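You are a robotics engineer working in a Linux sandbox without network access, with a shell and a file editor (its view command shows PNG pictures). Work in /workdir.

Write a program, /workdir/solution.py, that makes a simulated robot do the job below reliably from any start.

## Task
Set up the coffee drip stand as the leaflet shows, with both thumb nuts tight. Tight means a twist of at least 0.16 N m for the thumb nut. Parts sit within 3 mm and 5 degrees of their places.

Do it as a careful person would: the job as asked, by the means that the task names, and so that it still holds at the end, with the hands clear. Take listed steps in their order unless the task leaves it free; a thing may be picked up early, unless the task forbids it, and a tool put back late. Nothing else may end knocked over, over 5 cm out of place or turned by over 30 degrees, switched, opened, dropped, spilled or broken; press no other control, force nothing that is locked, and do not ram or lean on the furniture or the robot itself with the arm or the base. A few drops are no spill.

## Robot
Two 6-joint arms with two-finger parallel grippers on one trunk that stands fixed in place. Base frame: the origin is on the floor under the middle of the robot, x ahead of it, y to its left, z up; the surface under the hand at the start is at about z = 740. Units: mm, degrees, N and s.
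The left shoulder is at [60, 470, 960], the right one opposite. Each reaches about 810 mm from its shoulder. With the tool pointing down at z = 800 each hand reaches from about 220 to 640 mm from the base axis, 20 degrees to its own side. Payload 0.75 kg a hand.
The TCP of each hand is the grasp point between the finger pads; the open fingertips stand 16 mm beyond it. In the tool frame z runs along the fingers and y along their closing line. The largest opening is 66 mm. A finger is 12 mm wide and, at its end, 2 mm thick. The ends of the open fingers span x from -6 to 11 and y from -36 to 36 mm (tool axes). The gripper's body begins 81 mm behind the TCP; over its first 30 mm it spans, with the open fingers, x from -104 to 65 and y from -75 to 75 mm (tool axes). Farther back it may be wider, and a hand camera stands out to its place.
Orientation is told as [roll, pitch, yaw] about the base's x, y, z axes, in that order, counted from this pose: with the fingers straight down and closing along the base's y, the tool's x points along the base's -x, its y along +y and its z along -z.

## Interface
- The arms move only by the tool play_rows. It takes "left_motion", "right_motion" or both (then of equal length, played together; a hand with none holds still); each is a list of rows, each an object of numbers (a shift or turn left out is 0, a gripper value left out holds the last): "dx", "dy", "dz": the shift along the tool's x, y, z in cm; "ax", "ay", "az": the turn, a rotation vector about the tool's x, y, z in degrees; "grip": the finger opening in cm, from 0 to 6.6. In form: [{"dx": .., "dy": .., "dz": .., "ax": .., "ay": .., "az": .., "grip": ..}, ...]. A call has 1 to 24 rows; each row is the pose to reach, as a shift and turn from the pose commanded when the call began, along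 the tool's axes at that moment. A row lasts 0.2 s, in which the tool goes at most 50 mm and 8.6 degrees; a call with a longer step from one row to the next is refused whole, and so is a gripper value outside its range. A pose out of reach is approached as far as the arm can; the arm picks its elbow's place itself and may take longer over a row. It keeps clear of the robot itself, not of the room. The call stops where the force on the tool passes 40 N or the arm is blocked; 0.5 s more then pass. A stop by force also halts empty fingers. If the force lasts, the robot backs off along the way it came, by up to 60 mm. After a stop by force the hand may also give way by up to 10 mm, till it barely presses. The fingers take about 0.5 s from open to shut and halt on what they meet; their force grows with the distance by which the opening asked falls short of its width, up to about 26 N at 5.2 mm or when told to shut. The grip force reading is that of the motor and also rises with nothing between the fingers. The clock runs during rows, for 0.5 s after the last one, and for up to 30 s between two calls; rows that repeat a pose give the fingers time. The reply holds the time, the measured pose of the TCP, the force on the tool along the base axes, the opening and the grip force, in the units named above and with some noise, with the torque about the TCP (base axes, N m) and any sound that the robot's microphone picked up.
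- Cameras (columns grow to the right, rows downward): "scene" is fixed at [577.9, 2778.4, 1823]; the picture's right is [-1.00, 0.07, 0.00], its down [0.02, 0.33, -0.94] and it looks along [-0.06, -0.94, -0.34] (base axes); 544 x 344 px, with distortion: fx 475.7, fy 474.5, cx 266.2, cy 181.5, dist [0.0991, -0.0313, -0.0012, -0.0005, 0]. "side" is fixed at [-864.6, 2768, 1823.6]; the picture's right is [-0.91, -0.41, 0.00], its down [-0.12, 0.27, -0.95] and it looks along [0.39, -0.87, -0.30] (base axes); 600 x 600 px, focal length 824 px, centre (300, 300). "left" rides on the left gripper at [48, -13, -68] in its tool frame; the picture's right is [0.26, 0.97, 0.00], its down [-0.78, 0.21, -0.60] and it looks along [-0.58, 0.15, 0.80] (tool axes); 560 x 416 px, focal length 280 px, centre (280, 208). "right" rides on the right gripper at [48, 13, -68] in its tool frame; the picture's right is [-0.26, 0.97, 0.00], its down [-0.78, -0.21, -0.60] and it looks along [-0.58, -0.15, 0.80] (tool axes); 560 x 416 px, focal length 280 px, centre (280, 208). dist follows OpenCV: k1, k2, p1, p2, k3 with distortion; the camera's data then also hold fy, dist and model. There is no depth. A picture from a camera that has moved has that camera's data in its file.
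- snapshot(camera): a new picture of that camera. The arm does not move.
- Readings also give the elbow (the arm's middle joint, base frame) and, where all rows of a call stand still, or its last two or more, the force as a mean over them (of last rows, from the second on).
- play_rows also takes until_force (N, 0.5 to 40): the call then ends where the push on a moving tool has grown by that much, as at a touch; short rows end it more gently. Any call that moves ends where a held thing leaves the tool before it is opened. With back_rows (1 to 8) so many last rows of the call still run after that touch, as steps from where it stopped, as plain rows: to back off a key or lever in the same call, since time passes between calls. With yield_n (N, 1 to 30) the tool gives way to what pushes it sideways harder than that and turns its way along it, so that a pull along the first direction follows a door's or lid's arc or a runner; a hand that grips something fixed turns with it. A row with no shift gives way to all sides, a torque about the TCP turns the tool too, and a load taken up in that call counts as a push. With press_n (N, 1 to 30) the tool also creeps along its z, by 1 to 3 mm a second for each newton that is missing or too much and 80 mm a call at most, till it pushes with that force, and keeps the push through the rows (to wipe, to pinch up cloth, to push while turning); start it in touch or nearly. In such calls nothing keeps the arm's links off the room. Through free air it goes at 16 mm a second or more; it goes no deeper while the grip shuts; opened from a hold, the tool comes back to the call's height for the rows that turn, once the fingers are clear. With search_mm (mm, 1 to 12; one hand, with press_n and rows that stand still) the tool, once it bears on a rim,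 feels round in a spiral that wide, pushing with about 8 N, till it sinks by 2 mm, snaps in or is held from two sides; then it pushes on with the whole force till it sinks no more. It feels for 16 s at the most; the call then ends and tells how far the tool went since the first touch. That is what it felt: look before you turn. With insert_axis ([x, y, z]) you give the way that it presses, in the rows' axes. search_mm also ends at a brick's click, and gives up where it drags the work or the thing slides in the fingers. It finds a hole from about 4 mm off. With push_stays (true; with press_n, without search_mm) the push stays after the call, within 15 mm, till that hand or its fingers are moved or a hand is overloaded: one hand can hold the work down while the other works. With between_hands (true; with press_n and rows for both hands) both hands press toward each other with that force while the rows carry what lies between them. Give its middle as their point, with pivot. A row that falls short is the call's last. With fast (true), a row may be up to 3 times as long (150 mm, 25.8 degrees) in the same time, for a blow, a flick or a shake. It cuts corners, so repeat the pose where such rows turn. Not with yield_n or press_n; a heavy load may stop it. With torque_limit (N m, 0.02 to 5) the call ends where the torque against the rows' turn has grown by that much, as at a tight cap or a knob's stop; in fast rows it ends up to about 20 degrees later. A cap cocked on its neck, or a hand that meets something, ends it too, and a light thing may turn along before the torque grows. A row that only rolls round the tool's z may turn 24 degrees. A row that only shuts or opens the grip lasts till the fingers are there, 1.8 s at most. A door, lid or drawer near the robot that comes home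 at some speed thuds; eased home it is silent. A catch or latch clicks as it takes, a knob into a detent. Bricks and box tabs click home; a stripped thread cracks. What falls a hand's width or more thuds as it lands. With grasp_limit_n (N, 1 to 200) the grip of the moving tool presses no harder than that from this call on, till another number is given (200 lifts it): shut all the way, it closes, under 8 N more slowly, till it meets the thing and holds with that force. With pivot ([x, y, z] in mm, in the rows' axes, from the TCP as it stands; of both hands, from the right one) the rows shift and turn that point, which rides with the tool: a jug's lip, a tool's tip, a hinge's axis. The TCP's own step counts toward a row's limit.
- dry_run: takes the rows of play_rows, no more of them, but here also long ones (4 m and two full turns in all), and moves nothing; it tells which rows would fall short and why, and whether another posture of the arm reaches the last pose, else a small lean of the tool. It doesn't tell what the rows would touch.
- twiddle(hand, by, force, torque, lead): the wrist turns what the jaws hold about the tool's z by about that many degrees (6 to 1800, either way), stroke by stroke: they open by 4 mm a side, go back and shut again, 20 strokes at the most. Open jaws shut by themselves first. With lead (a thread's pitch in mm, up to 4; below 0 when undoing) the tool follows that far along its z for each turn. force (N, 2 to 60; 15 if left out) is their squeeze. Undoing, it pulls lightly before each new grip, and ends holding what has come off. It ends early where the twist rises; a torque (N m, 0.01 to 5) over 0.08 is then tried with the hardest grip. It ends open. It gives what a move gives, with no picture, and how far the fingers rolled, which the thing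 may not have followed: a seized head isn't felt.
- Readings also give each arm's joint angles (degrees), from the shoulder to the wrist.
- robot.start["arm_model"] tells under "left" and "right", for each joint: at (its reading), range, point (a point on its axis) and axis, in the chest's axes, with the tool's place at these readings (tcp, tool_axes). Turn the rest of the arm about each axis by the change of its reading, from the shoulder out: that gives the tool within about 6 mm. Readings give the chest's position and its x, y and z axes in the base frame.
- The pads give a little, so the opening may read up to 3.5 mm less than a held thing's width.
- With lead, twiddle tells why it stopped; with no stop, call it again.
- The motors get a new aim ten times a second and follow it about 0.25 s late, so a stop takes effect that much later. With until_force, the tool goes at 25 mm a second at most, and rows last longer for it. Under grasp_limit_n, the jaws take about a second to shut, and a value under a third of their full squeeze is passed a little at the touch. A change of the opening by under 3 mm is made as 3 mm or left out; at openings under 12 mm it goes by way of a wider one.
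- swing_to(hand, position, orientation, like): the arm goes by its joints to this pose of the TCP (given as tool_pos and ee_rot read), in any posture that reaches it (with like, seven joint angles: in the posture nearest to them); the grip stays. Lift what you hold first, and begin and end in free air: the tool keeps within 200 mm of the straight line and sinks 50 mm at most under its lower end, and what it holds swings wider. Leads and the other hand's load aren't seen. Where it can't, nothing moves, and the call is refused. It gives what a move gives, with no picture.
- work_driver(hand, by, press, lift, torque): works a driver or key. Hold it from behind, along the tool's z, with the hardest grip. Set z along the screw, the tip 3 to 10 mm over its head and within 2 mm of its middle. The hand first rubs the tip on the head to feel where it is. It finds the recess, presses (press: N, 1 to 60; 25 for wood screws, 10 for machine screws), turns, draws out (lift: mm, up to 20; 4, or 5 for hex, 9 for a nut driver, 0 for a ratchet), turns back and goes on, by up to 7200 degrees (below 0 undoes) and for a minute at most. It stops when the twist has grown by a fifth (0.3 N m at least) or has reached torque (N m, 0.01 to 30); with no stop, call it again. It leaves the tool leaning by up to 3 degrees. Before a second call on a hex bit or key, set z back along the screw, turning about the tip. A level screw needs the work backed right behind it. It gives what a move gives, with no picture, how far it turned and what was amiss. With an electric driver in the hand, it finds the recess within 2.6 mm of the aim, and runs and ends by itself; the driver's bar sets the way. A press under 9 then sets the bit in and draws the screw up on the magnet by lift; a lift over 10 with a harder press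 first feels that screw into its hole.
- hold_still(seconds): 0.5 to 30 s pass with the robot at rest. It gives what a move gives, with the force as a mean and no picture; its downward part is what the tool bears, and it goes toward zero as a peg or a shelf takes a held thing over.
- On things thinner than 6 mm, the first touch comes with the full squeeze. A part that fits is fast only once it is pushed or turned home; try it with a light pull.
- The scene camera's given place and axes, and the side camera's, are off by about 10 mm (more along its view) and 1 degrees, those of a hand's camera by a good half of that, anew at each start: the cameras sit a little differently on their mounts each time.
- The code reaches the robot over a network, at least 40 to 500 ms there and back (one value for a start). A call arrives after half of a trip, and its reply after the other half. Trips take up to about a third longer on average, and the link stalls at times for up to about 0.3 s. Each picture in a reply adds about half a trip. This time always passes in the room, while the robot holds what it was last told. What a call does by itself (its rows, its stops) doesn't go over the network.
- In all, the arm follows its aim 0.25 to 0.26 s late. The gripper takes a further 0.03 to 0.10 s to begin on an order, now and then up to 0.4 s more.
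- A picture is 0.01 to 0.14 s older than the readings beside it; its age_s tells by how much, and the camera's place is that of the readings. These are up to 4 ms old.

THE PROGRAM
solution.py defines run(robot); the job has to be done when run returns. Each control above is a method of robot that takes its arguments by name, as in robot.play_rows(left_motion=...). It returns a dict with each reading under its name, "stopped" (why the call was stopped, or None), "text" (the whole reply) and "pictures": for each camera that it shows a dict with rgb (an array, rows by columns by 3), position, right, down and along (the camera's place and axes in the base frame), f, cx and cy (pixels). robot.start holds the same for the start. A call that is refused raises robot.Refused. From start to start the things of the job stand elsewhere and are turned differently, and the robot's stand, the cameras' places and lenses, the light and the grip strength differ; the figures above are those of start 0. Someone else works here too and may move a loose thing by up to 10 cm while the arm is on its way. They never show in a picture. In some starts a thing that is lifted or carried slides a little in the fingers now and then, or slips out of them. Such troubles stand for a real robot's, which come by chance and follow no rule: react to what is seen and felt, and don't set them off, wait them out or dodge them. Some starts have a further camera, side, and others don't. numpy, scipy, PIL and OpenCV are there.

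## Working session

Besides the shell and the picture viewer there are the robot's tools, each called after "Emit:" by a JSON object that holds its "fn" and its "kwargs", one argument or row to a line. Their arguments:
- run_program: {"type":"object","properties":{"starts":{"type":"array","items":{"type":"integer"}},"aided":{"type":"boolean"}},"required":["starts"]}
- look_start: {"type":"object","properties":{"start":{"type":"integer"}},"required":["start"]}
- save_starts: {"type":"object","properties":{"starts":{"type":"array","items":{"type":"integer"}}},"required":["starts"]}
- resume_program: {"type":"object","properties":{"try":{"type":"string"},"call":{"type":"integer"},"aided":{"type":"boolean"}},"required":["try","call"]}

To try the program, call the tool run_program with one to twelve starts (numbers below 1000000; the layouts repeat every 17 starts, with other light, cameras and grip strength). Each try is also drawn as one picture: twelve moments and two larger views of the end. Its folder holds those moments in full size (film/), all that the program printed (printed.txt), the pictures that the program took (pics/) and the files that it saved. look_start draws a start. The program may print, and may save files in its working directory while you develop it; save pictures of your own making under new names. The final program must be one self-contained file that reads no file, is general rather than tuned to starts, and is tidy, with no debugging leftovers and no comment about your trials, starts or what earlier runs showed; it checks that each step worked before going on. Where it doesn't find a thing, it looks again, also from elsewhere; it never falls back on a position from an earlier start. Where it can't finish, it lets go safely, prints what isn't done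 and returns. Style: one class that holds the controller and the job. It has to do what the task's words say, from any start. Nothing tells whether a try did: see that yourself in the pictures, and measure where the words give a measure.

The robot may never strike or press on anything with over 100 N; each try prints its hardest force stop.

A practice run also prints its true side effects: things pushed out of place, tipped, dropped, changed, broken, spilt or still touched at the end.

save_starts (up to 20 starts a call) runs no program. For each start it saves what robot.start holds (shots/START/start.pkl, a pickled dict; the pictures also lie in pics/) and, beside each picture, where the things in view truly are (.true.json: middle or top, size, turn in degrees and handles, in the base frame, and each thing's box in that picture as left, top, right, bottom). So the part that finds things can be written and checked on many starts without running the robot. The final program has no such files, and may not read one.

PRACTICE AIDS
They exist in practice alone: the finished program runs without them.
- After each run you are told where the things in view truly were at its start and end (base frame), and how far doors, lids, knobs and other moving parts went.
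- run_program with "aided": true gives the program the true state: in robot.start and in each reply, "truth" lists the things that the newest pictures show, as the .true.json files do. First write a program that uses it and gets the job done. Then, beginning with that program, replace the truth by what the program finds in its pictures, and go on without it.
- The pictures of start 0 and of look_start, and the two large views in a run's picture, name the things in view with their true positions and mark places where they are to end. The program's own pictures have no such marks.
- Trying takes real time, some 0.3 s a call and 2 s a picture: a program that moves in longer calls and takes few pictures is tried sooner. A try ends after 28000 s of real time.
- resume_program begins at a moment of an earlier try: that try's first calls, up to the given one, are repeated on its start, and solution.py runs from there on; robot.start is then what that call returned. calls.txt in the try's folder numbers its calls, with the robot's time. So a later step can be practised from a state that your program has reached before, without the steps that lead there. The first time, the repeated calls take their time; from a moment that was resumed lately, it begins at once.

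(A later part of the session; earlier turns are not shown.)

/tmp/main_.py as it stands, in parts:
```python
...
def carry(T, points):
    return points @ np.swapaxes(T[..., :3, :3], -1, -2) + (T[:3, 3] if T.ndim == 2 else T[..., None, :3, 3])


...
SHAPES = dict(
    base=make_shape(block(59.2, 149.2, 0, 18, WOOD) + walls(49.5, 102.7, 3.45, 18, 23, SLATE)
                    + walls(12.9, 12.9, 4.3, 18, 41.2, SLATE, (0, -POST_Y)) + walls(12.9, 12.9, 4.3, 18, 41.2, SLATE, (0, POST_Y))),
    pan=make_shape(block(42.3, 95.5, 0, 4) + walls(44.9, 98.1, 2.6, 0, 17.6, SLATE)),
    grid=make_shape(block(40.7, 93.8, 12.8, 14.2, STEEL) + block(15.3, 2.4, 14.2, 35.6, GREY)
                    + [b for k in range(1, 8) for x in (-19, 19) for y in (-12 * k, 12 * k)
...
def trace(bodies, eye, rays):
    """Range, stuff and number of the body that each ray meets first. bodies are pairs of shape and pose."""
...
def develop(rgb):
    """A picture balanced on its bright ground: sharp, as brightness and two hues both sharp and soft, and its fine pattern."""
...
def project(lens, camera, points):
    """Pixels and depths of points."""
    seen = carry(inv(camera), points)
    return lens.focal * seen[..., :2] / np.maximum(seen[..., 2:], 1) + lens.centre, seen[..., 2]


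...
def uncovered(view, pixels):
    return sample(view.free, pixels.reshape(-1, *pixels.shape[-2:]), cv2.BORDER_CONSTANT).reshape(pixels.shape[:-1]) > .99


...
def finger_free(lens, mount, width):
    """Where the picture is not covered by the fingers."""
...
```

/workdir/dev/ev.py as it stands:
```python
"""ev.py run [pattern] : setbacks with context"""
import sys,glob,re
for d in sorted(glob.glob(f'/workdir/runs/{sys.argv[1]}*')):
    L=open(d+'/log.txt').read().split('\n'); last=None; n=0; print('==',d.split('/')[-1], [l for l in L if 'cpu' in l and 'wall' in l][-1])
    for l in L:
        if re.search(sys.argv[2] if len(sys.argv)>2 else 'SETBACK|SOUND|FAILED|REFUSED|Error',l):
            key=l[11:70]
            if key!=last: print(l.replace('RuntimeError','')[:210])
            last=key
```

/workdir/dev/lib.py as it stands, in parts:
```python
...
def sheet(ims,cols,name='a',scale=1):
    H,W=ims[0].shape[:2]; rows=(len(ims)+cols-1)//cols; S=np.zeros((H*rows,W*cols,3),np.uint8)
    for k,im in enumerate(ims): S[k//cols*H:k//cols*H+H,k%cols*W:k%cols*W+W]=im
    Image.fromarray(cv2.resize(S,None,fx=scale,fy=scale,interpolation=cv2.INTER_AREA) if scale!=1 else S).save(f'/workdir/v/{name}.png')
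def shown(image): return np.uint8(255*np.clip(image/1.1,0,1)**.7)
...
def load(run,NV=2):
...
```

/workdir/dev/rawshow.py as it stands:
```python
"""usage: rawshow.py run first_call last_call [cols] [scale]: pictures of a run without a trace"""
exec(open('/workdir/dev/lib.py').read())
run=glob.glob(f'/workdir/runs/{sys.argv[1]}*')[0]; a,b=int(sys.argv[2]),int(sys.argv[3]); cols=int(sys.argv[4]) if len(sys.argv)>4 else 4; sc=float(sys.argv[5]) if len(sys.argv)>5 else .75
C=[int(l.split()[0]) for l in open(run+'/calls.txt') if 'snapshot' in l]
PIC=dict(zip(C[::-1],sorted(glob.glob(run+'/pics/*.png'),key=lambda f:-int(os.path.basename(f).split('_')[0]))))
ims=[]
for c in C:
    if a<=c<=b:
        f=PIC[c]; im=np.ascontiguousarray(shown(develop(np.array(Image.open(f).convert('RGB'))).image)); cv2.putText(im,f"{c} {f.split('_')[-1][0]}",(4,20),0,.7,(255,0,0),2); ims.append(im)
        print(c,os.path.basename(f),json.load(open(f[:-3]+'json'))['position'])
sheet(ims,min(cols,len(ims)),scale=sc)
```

View /workdir/v/a.png

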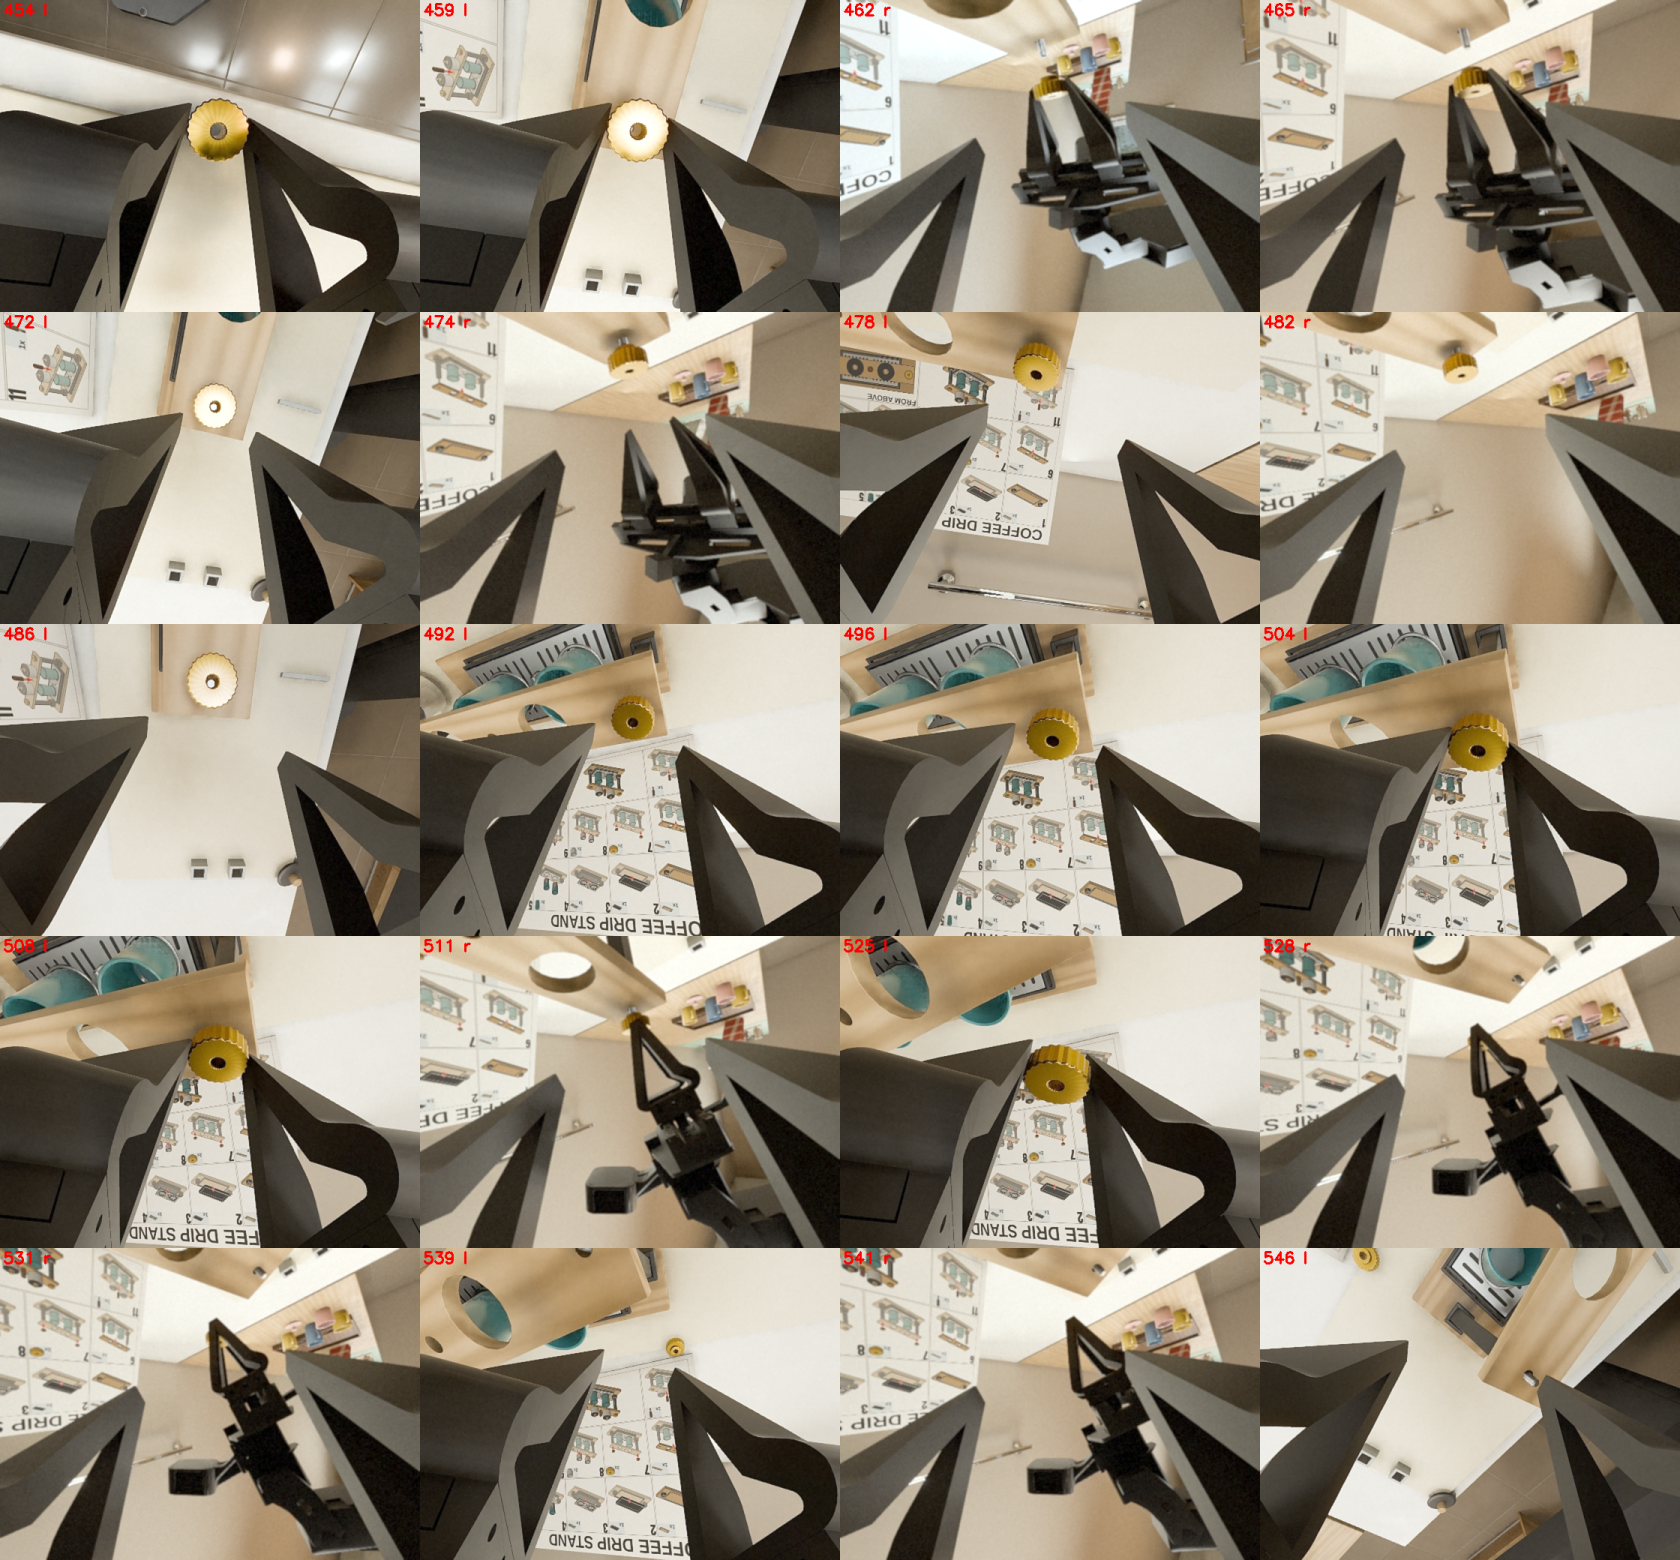

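```bash
cd /workdir && python3 - <<'EOF'
exec(open('dev/lib.py').read())
P='runs/026_start205/pics/'
ims=[]
for f,(x,y) in (('515_right',(280,70)),('525_right',(280,70)),('533_right',(265,70)),('529_left',(260,70)),('544_left',(280,120)),('548_left',(280,140)),('556_left',(290,160)),('560_left',(290,160)),('563_right',(290,100))):
    im=shown(develop(np.array(Image.open(P+f+'.png').convert('RGB'))).image); y0=max(y-70,0)
    im=np.ascontiguousarray(cv2.resize(im[y0:y0+140,x-80:x+80],None,fx=3.3,fy=3.3,interpolation=cv2.INTER_CUBIC)); cv2.putText(im,f,(4,20),0,.7,(255,0,0),2); ims.append(im)
sheet(ims,3)
EOF
sed -n '459,546p' runs/026_start205/calls.txt | awk '{printf "%s:%s:%s ", $1,$2,substr($4,1,4)}'; python3 dev/ev.py 025 'nut sits askew' | head -20; grep -n -B32 -A50 'nut sits askew' runs/025_start136/log.txt | cut -c1-200
```

```text
459:942.6:snap 460:949.5:play 461:950.8:hold 462:951.1:snap 463:954.5:play 464:955.9:hold 465:956.2:snap 466:958.1:play 467:959.5:play 468:961.3:play 469:963.3:play 470:965.6:play 471:966.9:hold 472:967.3:snap 473:969.0:hold 474:969.3:snap 475:975.0:play 476:981.6:play 477:983.0:hold 478:983.3:snap 479:987.4:play 480:993.3:play 481:994.7:hold 482:995.1:snap 483:1000.8:play 484:1007.5:play 485:1008.8:hold 486:1009.1:snap 487:1010.6:play 488:1011.6:play 489:1017.7:play 490:1019.0:play 491:1020.3:hold 492:1020.6:snap 493:1023.0:play 494:1024.5:play 495:1025.9:hold 496:1026.2:snap 497:1028.3:play 498:1029.7:play 499:1031.2:play 500:1032.6:play 501:1033.8:play 502:1035.5:play 503:1036.8:hold 504:1037.2:snap 505:1038.9:play 506:1040.6:play 507:1041.9:hold 508:1042.2:snap 509:1048.3:play 510:1049.6:hold 511:1050.0:snap 512:1052.4:play 513:1054.0:play 514:1055.7:play 515:1057.3:play 516:1060.1:play 517:1065.7:play 518:1067.3:play 519:1073.1:play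 520:1074.8:play 521:1080.4:play 522:1082.0:play 523:1083.7:play 524:1085.2:hold 525:1085.5:snap 526:1089.2:play 527:1090.5:hold 528:1090.9:snap 529:1093.4:play 530:1094.7:hold 531:1095.1:snap 532:1097.2:play 533:1098.9:play 534:1100.3:play 535:1102.3:play 536:1103.6:play 537:1105.8:play 538:1107.1:hold 539:1107.4:snap 540:1109.2:hold 541:1109.6:snap 542:1114.9:play 543:1121.6:play 544:1124.0:play 545:1125.4:hold 546:1125.7:snap == 025_start126  919  1698 cpu 119 wall 2737
== 025_start129  957  1844 cpu 161 wall 3068
== 025_start131  952  2177 cpu 154 wall 3552
== 025_start134  879  2014 cpu 139 wall 3250
== 025_start136 1096  2339 cpu 190 wall 3564
 508  1057 SETBACK ('the nut sits askew')
== 025_start137 1175  2169 cpu 171 wall 3455
== 025_start138 1371  3073 cpu 244 wall 5066
== 025_start147 1027  2164 cpu 134 wall 3434
== 025_start152 1119  2077 cpu 185 wall 3576
== 025_start157  945  1820 cpu 143 wall 2914
== 025_start176  664  2171 cpu 1096 wall 3179
== 025_start193 1110  2073 cpu 178 wall 3444
303- 458   941   look l base:0.70 
304- 458   941   vantage 1.20->0.54 cpu 2.5 [424.3 -70.5 997.2]
305- 461   949   look r base:0.69 ?beak:0.47 
306- 462   954   vantage 1.25->0.55 cpu 2.3 [393.6 -49.5 883.4]
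307- 465   963   look l base:0.69 ?beak:0.59 
308- 465   963   plan cpu 1.1
309- 465   963 TAKE nut left  cost 0.3 at [315.9 426.7 748.1] tilt 0 grip [ 0.1  0.2 10.3] rel -22 lean 22 heading -30
310- 469   974   look l ?nut:0.55 
311- 470   976   settle 1 [ 0.9  1.3 -1.4]
312- 472   978   look l ?nut:0.62 
313- 474   981   settle 2 [-0.6  0.2 -0.7]
314- 475   983   grip 0 -> 26.7 f33.2 moved [ 0.1 -0.1 -0.1]
315- 476   985 PUT nut left [466.4 142.  914.4] 
316- 478   986   look l *nut:0.61 | hand nut [-0.2 -0.4  0.  -0.  -0.5  0.1] | off [-149.5  285.  -150.9] tilt 0.4 sd 1.07
317- 480   994   settle 1 [ 0.5 -1.7  0.4]
318- 482   995   look l base:0.88 *nut:0.65 | hand nut [-0.1 -0.3 -0.1 -0.2 -0.2  0.1] | off [ 0.3 -1.9 20.4] tilt 0.6 sd 0.85
319- 482   995   vantage 0.85->0.58 cpu 0.6 [448.8  85.1 995.9]
320- 485  1003   look r post:0.61 *nut:0.52 | hand nut [-0.1 -0.3 -0.1 -0.2 -0.4  0.1] | off [ 0.5 -1.6 19.9] tilt 0.4 sd 0.67
321- 485  1003   vantage 0.67->0.55 cpu 0.6 [ 449.6   71.3 1003.8]
322- 489  1010   settle 4 [ 0.5  0.2 -0.9]
323- 490  1012   rub 0 [ 0.2 -0.5  2.3 -0.4 -0.2  0.2] F [-0.6, 1.1, 1.9] | off [ 0.3 -0.6 -0.2] tilt 0.4 sd 0.67
324- 491  1013   grip 34 -> 34.3 f0.1 moved [0. 0. 0.]
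325- 494  1017   FOLLOWED nut 0.35 [-0.9  0.7  7.3 -0.9  5.9 -0.5]
326- 494  1017   look l base:0.81 ?nut:0.60 
327- 496  1019   look r post:0.18 ?nut:0.72 
328- 497  1025   vantage 1.30->0.75 cpu 1.3 [456.9 137.6 997.1]
329- 500  1032   look l ?nut:0.69 
330- 501  1036   vantage 1.39->0.87 cpu 0.5 [447.4 110.6 993.1]
331- 504  1044   look r ?nut:0.79 
332- 505  1050   vantage 1.47->0.75 cpu 1.4 [ 477.4  158.9 1012.3]
333- 508  1057   look l ?nut:0.50 
334- 508  1057   end off [-1.7 -0.8  0.5] tilt 5.9
335: 508  1057 SETBACK RuntimeError('the nut sits askew')
336- 509  1058   grip 66 -> 66.0 f0.0 moved [-0.  -0.1 -0. ]
337- 510  1060   grip 66 -> 65.8 f0.0 moved [0. 0. 0.]
338- 510  1060   plan cpu 1.4
339- 510  1060 TAKE nut right  cost 0.0 at [450.5 -98.  907.6] tilt 3 grip [ 0.1  0.5 10.6] rel 8 lean 7 heading -15
340- 514  1071   look r base:0.69 ?nut:0.76 
341- 515  1074   settle 1 [ 0.7 -0.5 -1.6]
342- 517  1075   look r base:0.63 ?nut:0.78 
343- 518  1077   settle 1 [-0.1  0.9 -0.6]
344- 519  1078   grip 0 -> 26.5 f32.9 moved [ 0.2 -0.   0.1]
345- 520  1080 PUT nut right [ 464.7 -117.7  914.1] 
346- 522  1081   look r base:0.62 *nut:0.76 | hand nut [-0.3  0.8 -0.2  0.1 -0.4  0.1] | off [-15.   19.8   5. ] tilt 2.7 sd 0.95
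347- 523  1084   settle 1 [-1.6  0.7 -5.3]
348- 525  1085   look r base:0.53 *nut:0.71 | hand nut [-0.3  0.8 -0.1  0.1 -0.5  0.1] | off [-1.4  0.7 16. ] tilt 0.3 sd 0.86
349- 525  1085   vantage 0.86->0.62 cpu 0.6 [ 330.8 -107.6  990.3]
350- 529  1095   look l post:0.53 *nut:0.59 | hand nut [-0.   1.  -0.6 -0.1 -0.2  0.1] | off [-1.3  1.4 19.1] tilt 0.4 sd 0.66
351- 529  1095   vantage 0.66->0.56 cpu 0.6 [ 339.2 -108.5  980.2]
352- 532  1101   settle 3 [-0.1  0.   1.4]
353- 533  1103   rub 0 [ 0.3  0.3  4.8  0.3 -0.2 -0. ] F [-1.7, -1.7, -1.0] | off [0.3 0.4 2.3] tilt 0.4 sd 0.66
354- 534  1105   rub 0 [ 0.9 -0.   2.5  0.2 -0.3 -0.1] F [-6.3, -6.4, -4.6] | off [ 1.  0. -0.] tilt 0.4 sd 0.66
355- 535  1106   grip 34 -> 34.3 f0.1 moved [-0.1  0.2  0.2]
356- 538  1109   look r base:0.52 ?nut:0.79 
357- 540  1111   look l ?nut:0.57 
358- 540  1111   end off [-0.  -0.2 -0.1] tilt 0.0
359- 540  1111   plan cpu 0.7
360- 540  1111 TAKE nut left  cost 0.0 at [464.7 141.5 915.1] tilt 6 grip [-0.4 -0.4 10.5] rel 0 lean 6 heading -135
361- 545  1126   look l base:0.76 ?nut:0.79 
362- 547  1130   settle 2 [-0.5  0.2 -2.6]
363- 549  1131   look l base:0.73 ?nut:0.71 
364- 551  1135   settle 2 [-0.1 -0.   1. ]
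365- 552  1137   grip 0 -> 27.0 f32.4 moved [-0.4  0.2  0.3]
366- 553  1138 PUT nut left [466.1 142.2 914.5] 
367- 555  1140   look l base:0.70 *nut:0.75 | hand nut [ 0.3 -0.5  0.2 -0.2  1.  -0.1] | off [-1.1 -0.4 14.8] tilt 4.4 sd 0.97
368- 556  1142   settle 1 [ 0.6  0.7 -5.3]
369- 558  1143   look l base:0.66 *nut:0.75 | hand nut [ 0.3 -0.5  0.3 -0.2  0.8 -0.1] | off [ 0.7  1.  15.3] tilt 0.7 sd 0.88
370- 558  1143   vantage 0.88->0.65 cpu 0.6 [374.5  73.2 997.3]
371- 562  1152   look r post:0.05 *nut:0.56 | hand nut [ 0.6 -0.6 -0.1 -0.2  1.2 -0.1] | off [ 1.   1.2 16.9] tilt 0.6 sd 0.77
372- 562  1152   vantage 0.77->0.65 cpu 0.6 [ 352.3   61.6 1008.1]
373- 565  1158   settle 3 [ 0.1  0.7 -0.4]
374- 566  1160   rub 0 [-0.4  0.4  2.6  0.1 -0.1  0. ] F [1.8, -1.1, 0.4] | off [-0.4  0.5  0.1] tilt 0.2 sd 0.77
375- 567  1161   grip 35 -> 34.8 f0.1 moved [-0.2 -0.2  0.1]
376- 570  1164   look l base:0.78 ?nut:0.74 
377- 572  1166   look r ?nut:0.63 
378- 572  1166   end off [-0.4  0.1 -0.1] tilt 0.1
379- 577  1182   look l base:0.76 ?nut:0.80 
380- 579  1186   settle 2 [-1.7 -0.5 -0.6]
381- 581  1188   look l base:0.87 ?nut:0.76 
382- 584  1193   settle 3 [-0.3  0.2 -0.8]
383- 584  1193   settle 0 [-0.3  0.2 -0.8]
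384- 585  1194   grip 0 -> 26.8 f33.2 moved [-0.2  0.1  0.1]
385- 587  1200   grip 40 -> 39.6 f0.0 moved [-0.3 -0.3  0.1]
```

View /workdir/v/a.png

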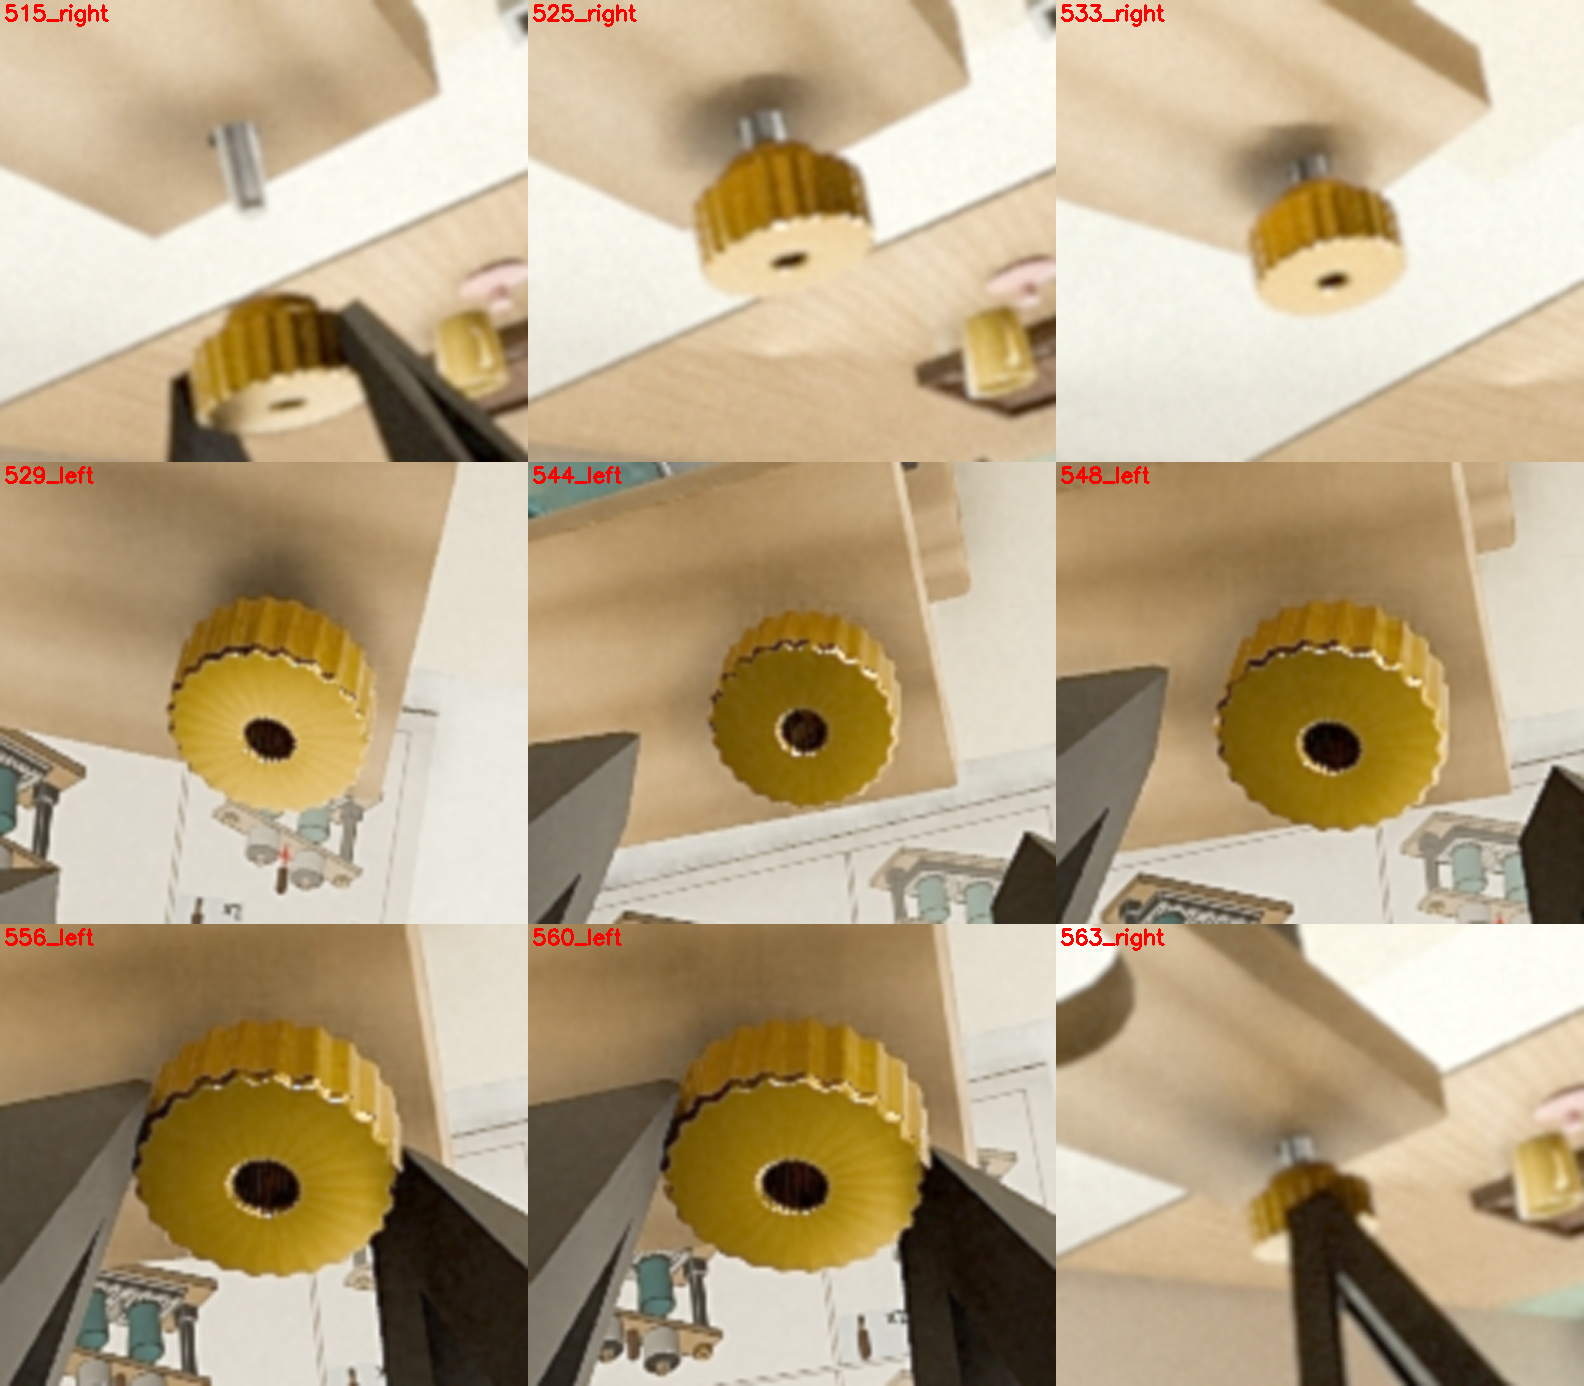

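```bash
cd /workdir && grep -h -B1 'sits askew' runs/02[0-5]_start*/log.txt | grep -v '^--' | paste - - | awk '{$1=$1};1' | cut -c1-170; echo; for r in runs/02[1-5]_start*/log.txt; do awk '/^ *[0-9]+ +[0-9]+ PUT nut/{p=($0!~/STAGED|TIP/)} /end off/{if(p)print; p=0}' $r; done | awk '{print $NF}' | sort -n | uniq -c | awk '{printf "%s×%s ",$2,$1}'; grep snapshot runs/026_start212/calls.txt | awk '{printf "%s:%s ", $1,$2}' | cut -c1-1700
```

```text
637 1333 end off [ 0.7 1.5 -2.8] tilt 2.6 637 1333 SETBACK RuntimeError('the cup sits askew')
255 483 end off [-2.5 1.3 -0.9] tilt 0.3 255 483 SETBACK RuntimeError('the beaker sits askew')
3477 5740 end off [ -5.3 2.8 -35. ] tilt 2.2 3477 5740 SETBACK RuntimeError('the disc sits askew')
3764 6279 end off [ -8.7 -6.9 -17.4] tilt 14.0 3764 6279 SETBACK RuntimeError('the disc sits askew')
3930 6612 end off [ -7.8 12.2 -26.9] tilt 2.7 3930 6612 SETBACK RuntimeError('the disc sits askew')
212 454 end off [2. 1.9 3.4] tilt 0.3 212 454 SETBACK RuntimeError('the grid sits askew')
233 453 end off [ 0.9 -1.3 -0.6] tilt 0.3 233 453 SETBACK RuntimeError('the beaker sits askew')
575 1143 look r base:0.14 ?beak:0.56 575 1143 SETBACK RuntimeError('the beaker sits askew')
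316 710 end off [-2.6 -0.8 -0.8] tilt 1.0 316 710 SETBACK RuntimeError('the beaker sits askew')
508 1057 end off [-1.7 -0.8 0.5] tilt 5.9 508 1057 SETBACK RuntimeError('the nut sits askew')
263 460 end off [ 4. -4.4 0.9] tilt 5.7 263 460 SETBACK RuntimeError('the beaker sits askew')

0.0×42 0.1×43 0.2×2 0.3×1 0.4×1 0.5×1 1.0×1 1.7×1 3.3×1 5.9×1 18.4×1 22.5×1 5:11.7 8:15.7 11:22.4 14:27.2 17:32.1 20:36.1 23:39.9 27:49.8 30:53.7 33:60.2 36:65.0 39:70.0 42:73.9 45:77.7 49:116.2 52:122.3 55:128.1 58:134.1 62:144.5 66:149.4 74:159.6 80:170.9 83:178.9 87:189.1 96:201.8 98:203.4 103:215.4 106:218.9 112:226.6 116:233.8 119:242.1 123:254.2 140:291.9 144:305.6 148:318.4 157:330.8 159:332.5 163:343.1 166:346.6 172:354.5 176:362.9 179:372.7 191:398.2 193:400.0 198:417.0 201:420.6 206:427.2 211:439.5 214:447.4 218:458.2 226:469.6 228:471.3 233:487.2 236:492.2 244:502.9 248:511.2 256:530.7 259:535.4 267:546.4 271:553.8 275:563.6 286:580.6 288:582.5 293:597.2 296:602.1 301:609.2 306:619.2 309:626.8 312:631.1 335:686.9 337:688.7 341:698.6 345:711.1 349:724.5 354:733.2 357:740.4 360:744.9 363:748.4 367:771.6 370:775.1 375:781.9 380:795.3 383:803.2 398:837.5 401:842.1 404:849.9 418:881.9 421:889.8 425:899.1 440:934.0 448:949.6 462:980.6 467:986.9 470:994.2 473:999.6 476:1003.5 480:1018.2 483:1021.8 488:1028.5 493:1039.2 496:1047.4 508:1065.2 510:1067.2 516:1082.4 519:1086.1 525:1094.8 529:1102.3 532:1109.1 542:1124.7 544:1126.4 548:1144.0 551:1147.5 556:1153.6 561:1166.2 569:1186.3 572:1189.9 578:1197.4 583:1207.6 586:1215.2 595:1228.3 597:1230.0 601:1240.7 606:1248.0 609:1254.4 612:1260.0 615:1265.3 618:1276.0 621:1280.4 628:1289.6 634:1305.7 637:1313.5 640:1318.0 649:1330.4 651:1332.0 656:1348.9 659:1352.6 753:1596.4 755:1598.1 759:1609.7 762:1613.3 882:1908.2 884:1909.9 888:1922.5 891:1926.0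 898:1935.7 903:1947.0 906:1955.5 917:1972.7 919:1974.5 923:1985.0 927:1997.0 931:2008.0 934:2011.8 940:2020.2 945:2031.5 948:2039.3 952:2051.0 960:2063.2 962:2065.0 966:2075.3 969:2084.2 972:2087.8 977:2094.9 982:2105.0 985:2113.6 997:2132.0 999:2133.7 
```

View /workdir/runs/026_start212/film.png

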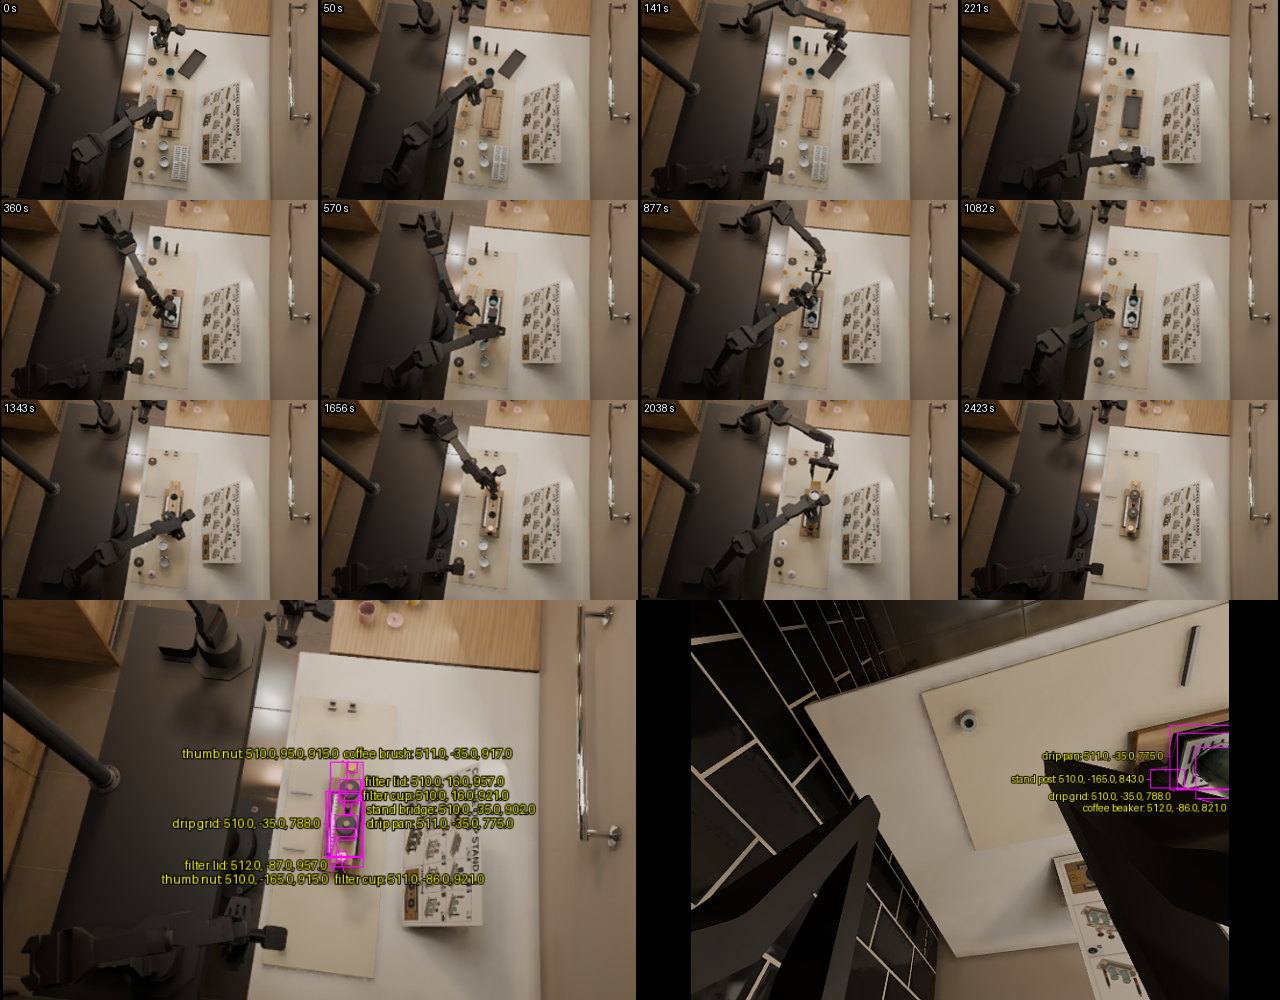

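```bash
cd /workdir && python3 dev/rawshow.py 026_start212 296 476 5 .6 | awk '{printf "%s ", $1}'
```

```text
296 301 306 309 312 335 337 341 345 349 354 357 360 363 367 370 375 380 383 398 401 404 418 421 425 440 448 462 467 470 473 476 
```

View /workdir/v/a.png

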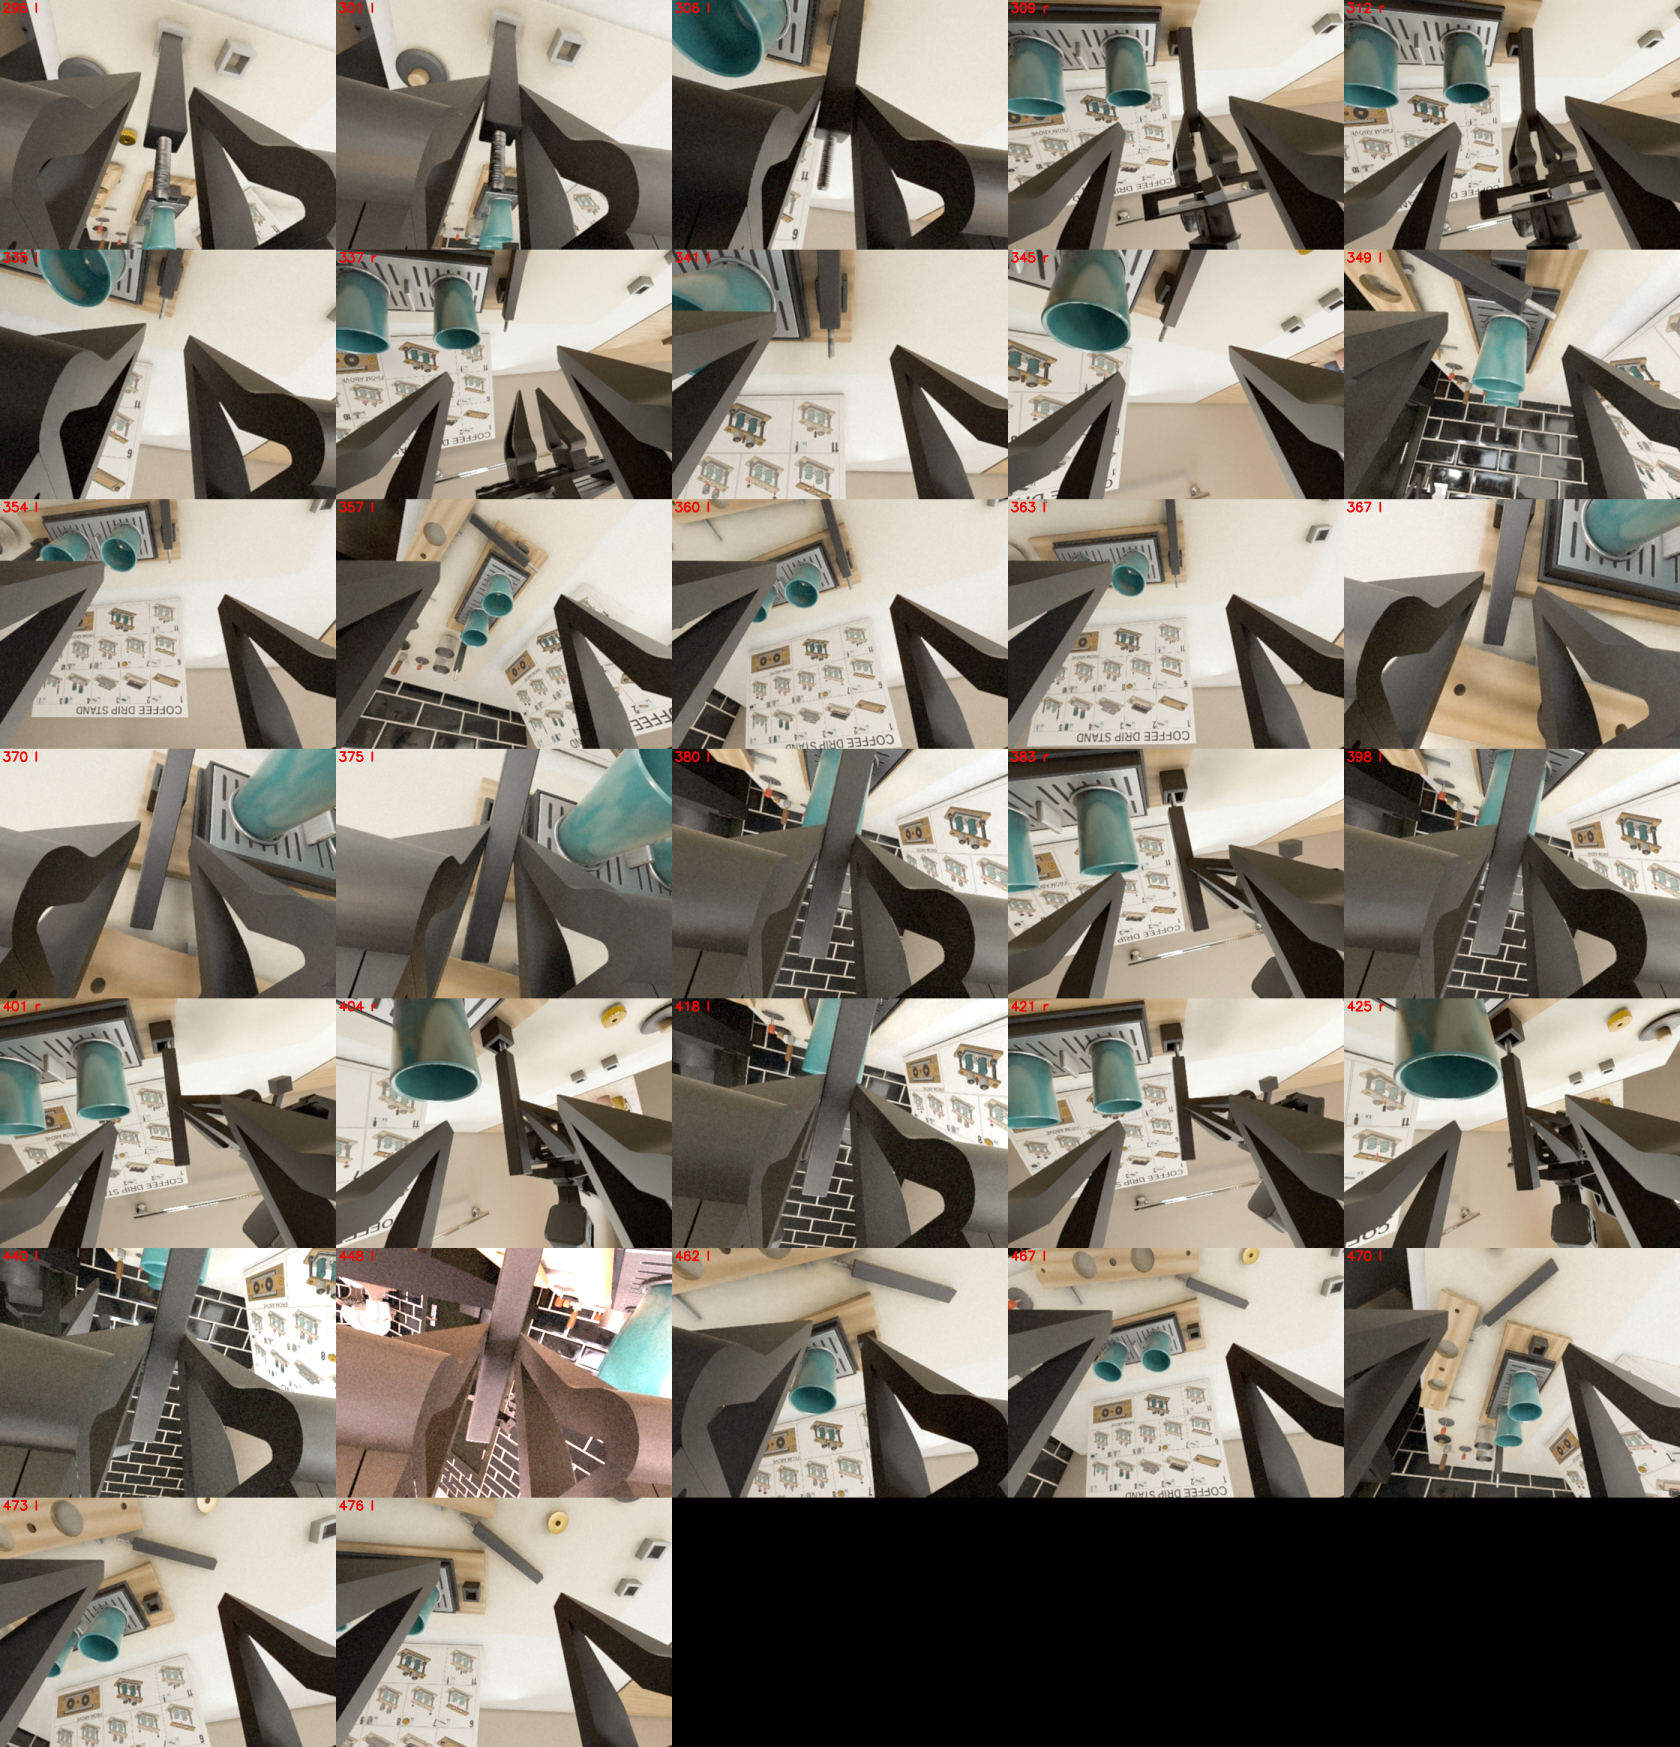

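```bash
cd /workdir && cat > /tmp/s.py <<'EOF'
exec(open('/workdir/dev/lib.py').read())
for run in sorted(glob.glob('runs/02[45]_start*')):
    S=pickle.load(open(run+'/trace.pkl','rb'))['shots']; streak=0; worst=(0,0); n=0; bad=0
    for s in S:
        lens=Record(focal=s['lens'][0],centre=s['lens'][1],size=(416,560))
        q=[(t[2],t[0]) for t in s['things'] if t[0] in('base',) and t[2] is not None]
        if not q: continue
        v=Record(lens=lens,free=finger_free(lens,s['mount'],s['width'])); T=s['things'][0][1]
        px,d=project(lens,s['camera'],carry(T,SHAPES['base'].points[::8])); prom=((d>15)&uncovered(v,px)).mean()*SHAPES['base'].radius/max(d.mean(),60)
        if prom>.06:
            n+=1; bad+=q[0][0]<.25
            streak=(streak+1)*(q[0][0]<.25); worst=max(worst,(streak,s['call']))
    print(run[5:],n,bad,worst)
EOF
python3 /tmp/s.py; for r in runs/02[45]_start*/log.txt; do awk -v r=$r '/ PUT /{k=$4; p=($0!~/STAGED|TIP/); b=""} p&&/ look /{ if (match($0,/\*[a-z]+:[0-9.]+/)) b=b" "$4":"substr($0,RSTART+RLENGTH-4,4); else b=b" "$4":none"} p&&/ rub /{print k,b; p=0}' $r; done > /tmp/fits.txt; python3 - <<'EOF'
import collections
D=collections.defaultdict(list)
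for l in open('/tmp/fits.txt'):
    k,*q=l.split(); v=[float(x[2:]) if 'none' not in x else 0 for x in q[1:]]
    D[k].append((max(v or [0]),l.strip()))
for k,v in D.items():
    v.sort(); print(k,len(v),[x[0] for x in v[:8]], v[0][1])
EOF
```

```text
024_start119 94 0 (np.int64(0), 814)
024_start121 109 0 (np.int64(0), 1010)
024_start122 88 1 (np.int64(1), 591)
024_start123 89 0 (np.int64(0), 1007)
024_start125 108 2 (np.int64(1), 627)
024_start127 86 0 (np.int64(0), 939)
024_start130 97 1 (np.int64(1), 732)
024_start132 87 0 (np.int64(0), 900)
024_start135 101 0 (np.int64(0), 1064)
024_start140 101 1 (np.int64(1), 753)
024_start142 124 53 (np.int64(34), 757)
024_start159 101 1 (np.int64(1), 1260)
025_start126 95 0 (np.int64(0), 911)
025_start129 110 0 (np.int64(0), 920)
025_start131 86 0 (np.int64(0), 946)
025_start134 87 0 (np.int64(0), 871)
025_start136 116 0 (np.int64(0), 1068)
025_start137 125 1 (np.int64(1), 118)
025_start138 135 3 (np.int64(2), 738)
025_start147 86 3 (np.int64(3), 808)
025_start152 109 0 (np.int64(0), 1096)
025_start157 94 1 (np.int64(1), 101)
025_start176 123 1 (np.int64(1), 136)
025_start193 91 0 (np.int64(0), 1104)
pan 25 [0.03, 0.49, 0.54, 0.54, 0.55, 0.55, 0.55, 0.56] pan  l:0.01 l:0.03 r:0.01
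grid 25 [0.65, 0.68, 0.7, 0.71, 0.72, 0.72, 0.73, 0.74] grid  r:0.65 r:0.65 l:0.59 l:0.56
beaker 49 [0.54, 0.55, 0.55, 0.57, 0.57, 0.58, 0.58, 0.58] beaker  l:0.80 l:0.54 r:0.54
post 46 [0.47, 0.67, 0.69, 0.73, 0.74, 0.75, 0.75, 0.75] post  r:0.56 r:0.46 l:0.47
bridge 22 [0.22, 0.68, 0.71, 0.74, 0.75, 0.77, 0.77, 0.77] bridge  l:0.05 l:0.09 r:0.22
nut 46 [0.51, 0.52, 0.57, 0.57, 0.6, 0.61, 0.61, 0.62] nut  r:0.88 r:0.37 l:0.51
cup 44 [0.29, 0.37, 0.4, 0.41, 0.42, 0.43, 0.44, 0.45] cup  r:0.50 r:0.21 l:0.25 l:0.29
disc 44 [0.52, 0.58, 0.6, 0.63, 0.63, 0.64, 0.64, 0.64] disc  r:0.75 r:0.36 l:0.52
lid 44 [0.56, 0.59, 0.6, 0.61, 0.61, 0.61, 0.61, 0.62] lid  r:0.85 r:0.56 l:0.43
brush 22 [0.62, 0.65, 0.65, 0.65, 0.66, 0.68, 0.69, 0.7] brush  r:0.93 r:0.59 l:0.62
```

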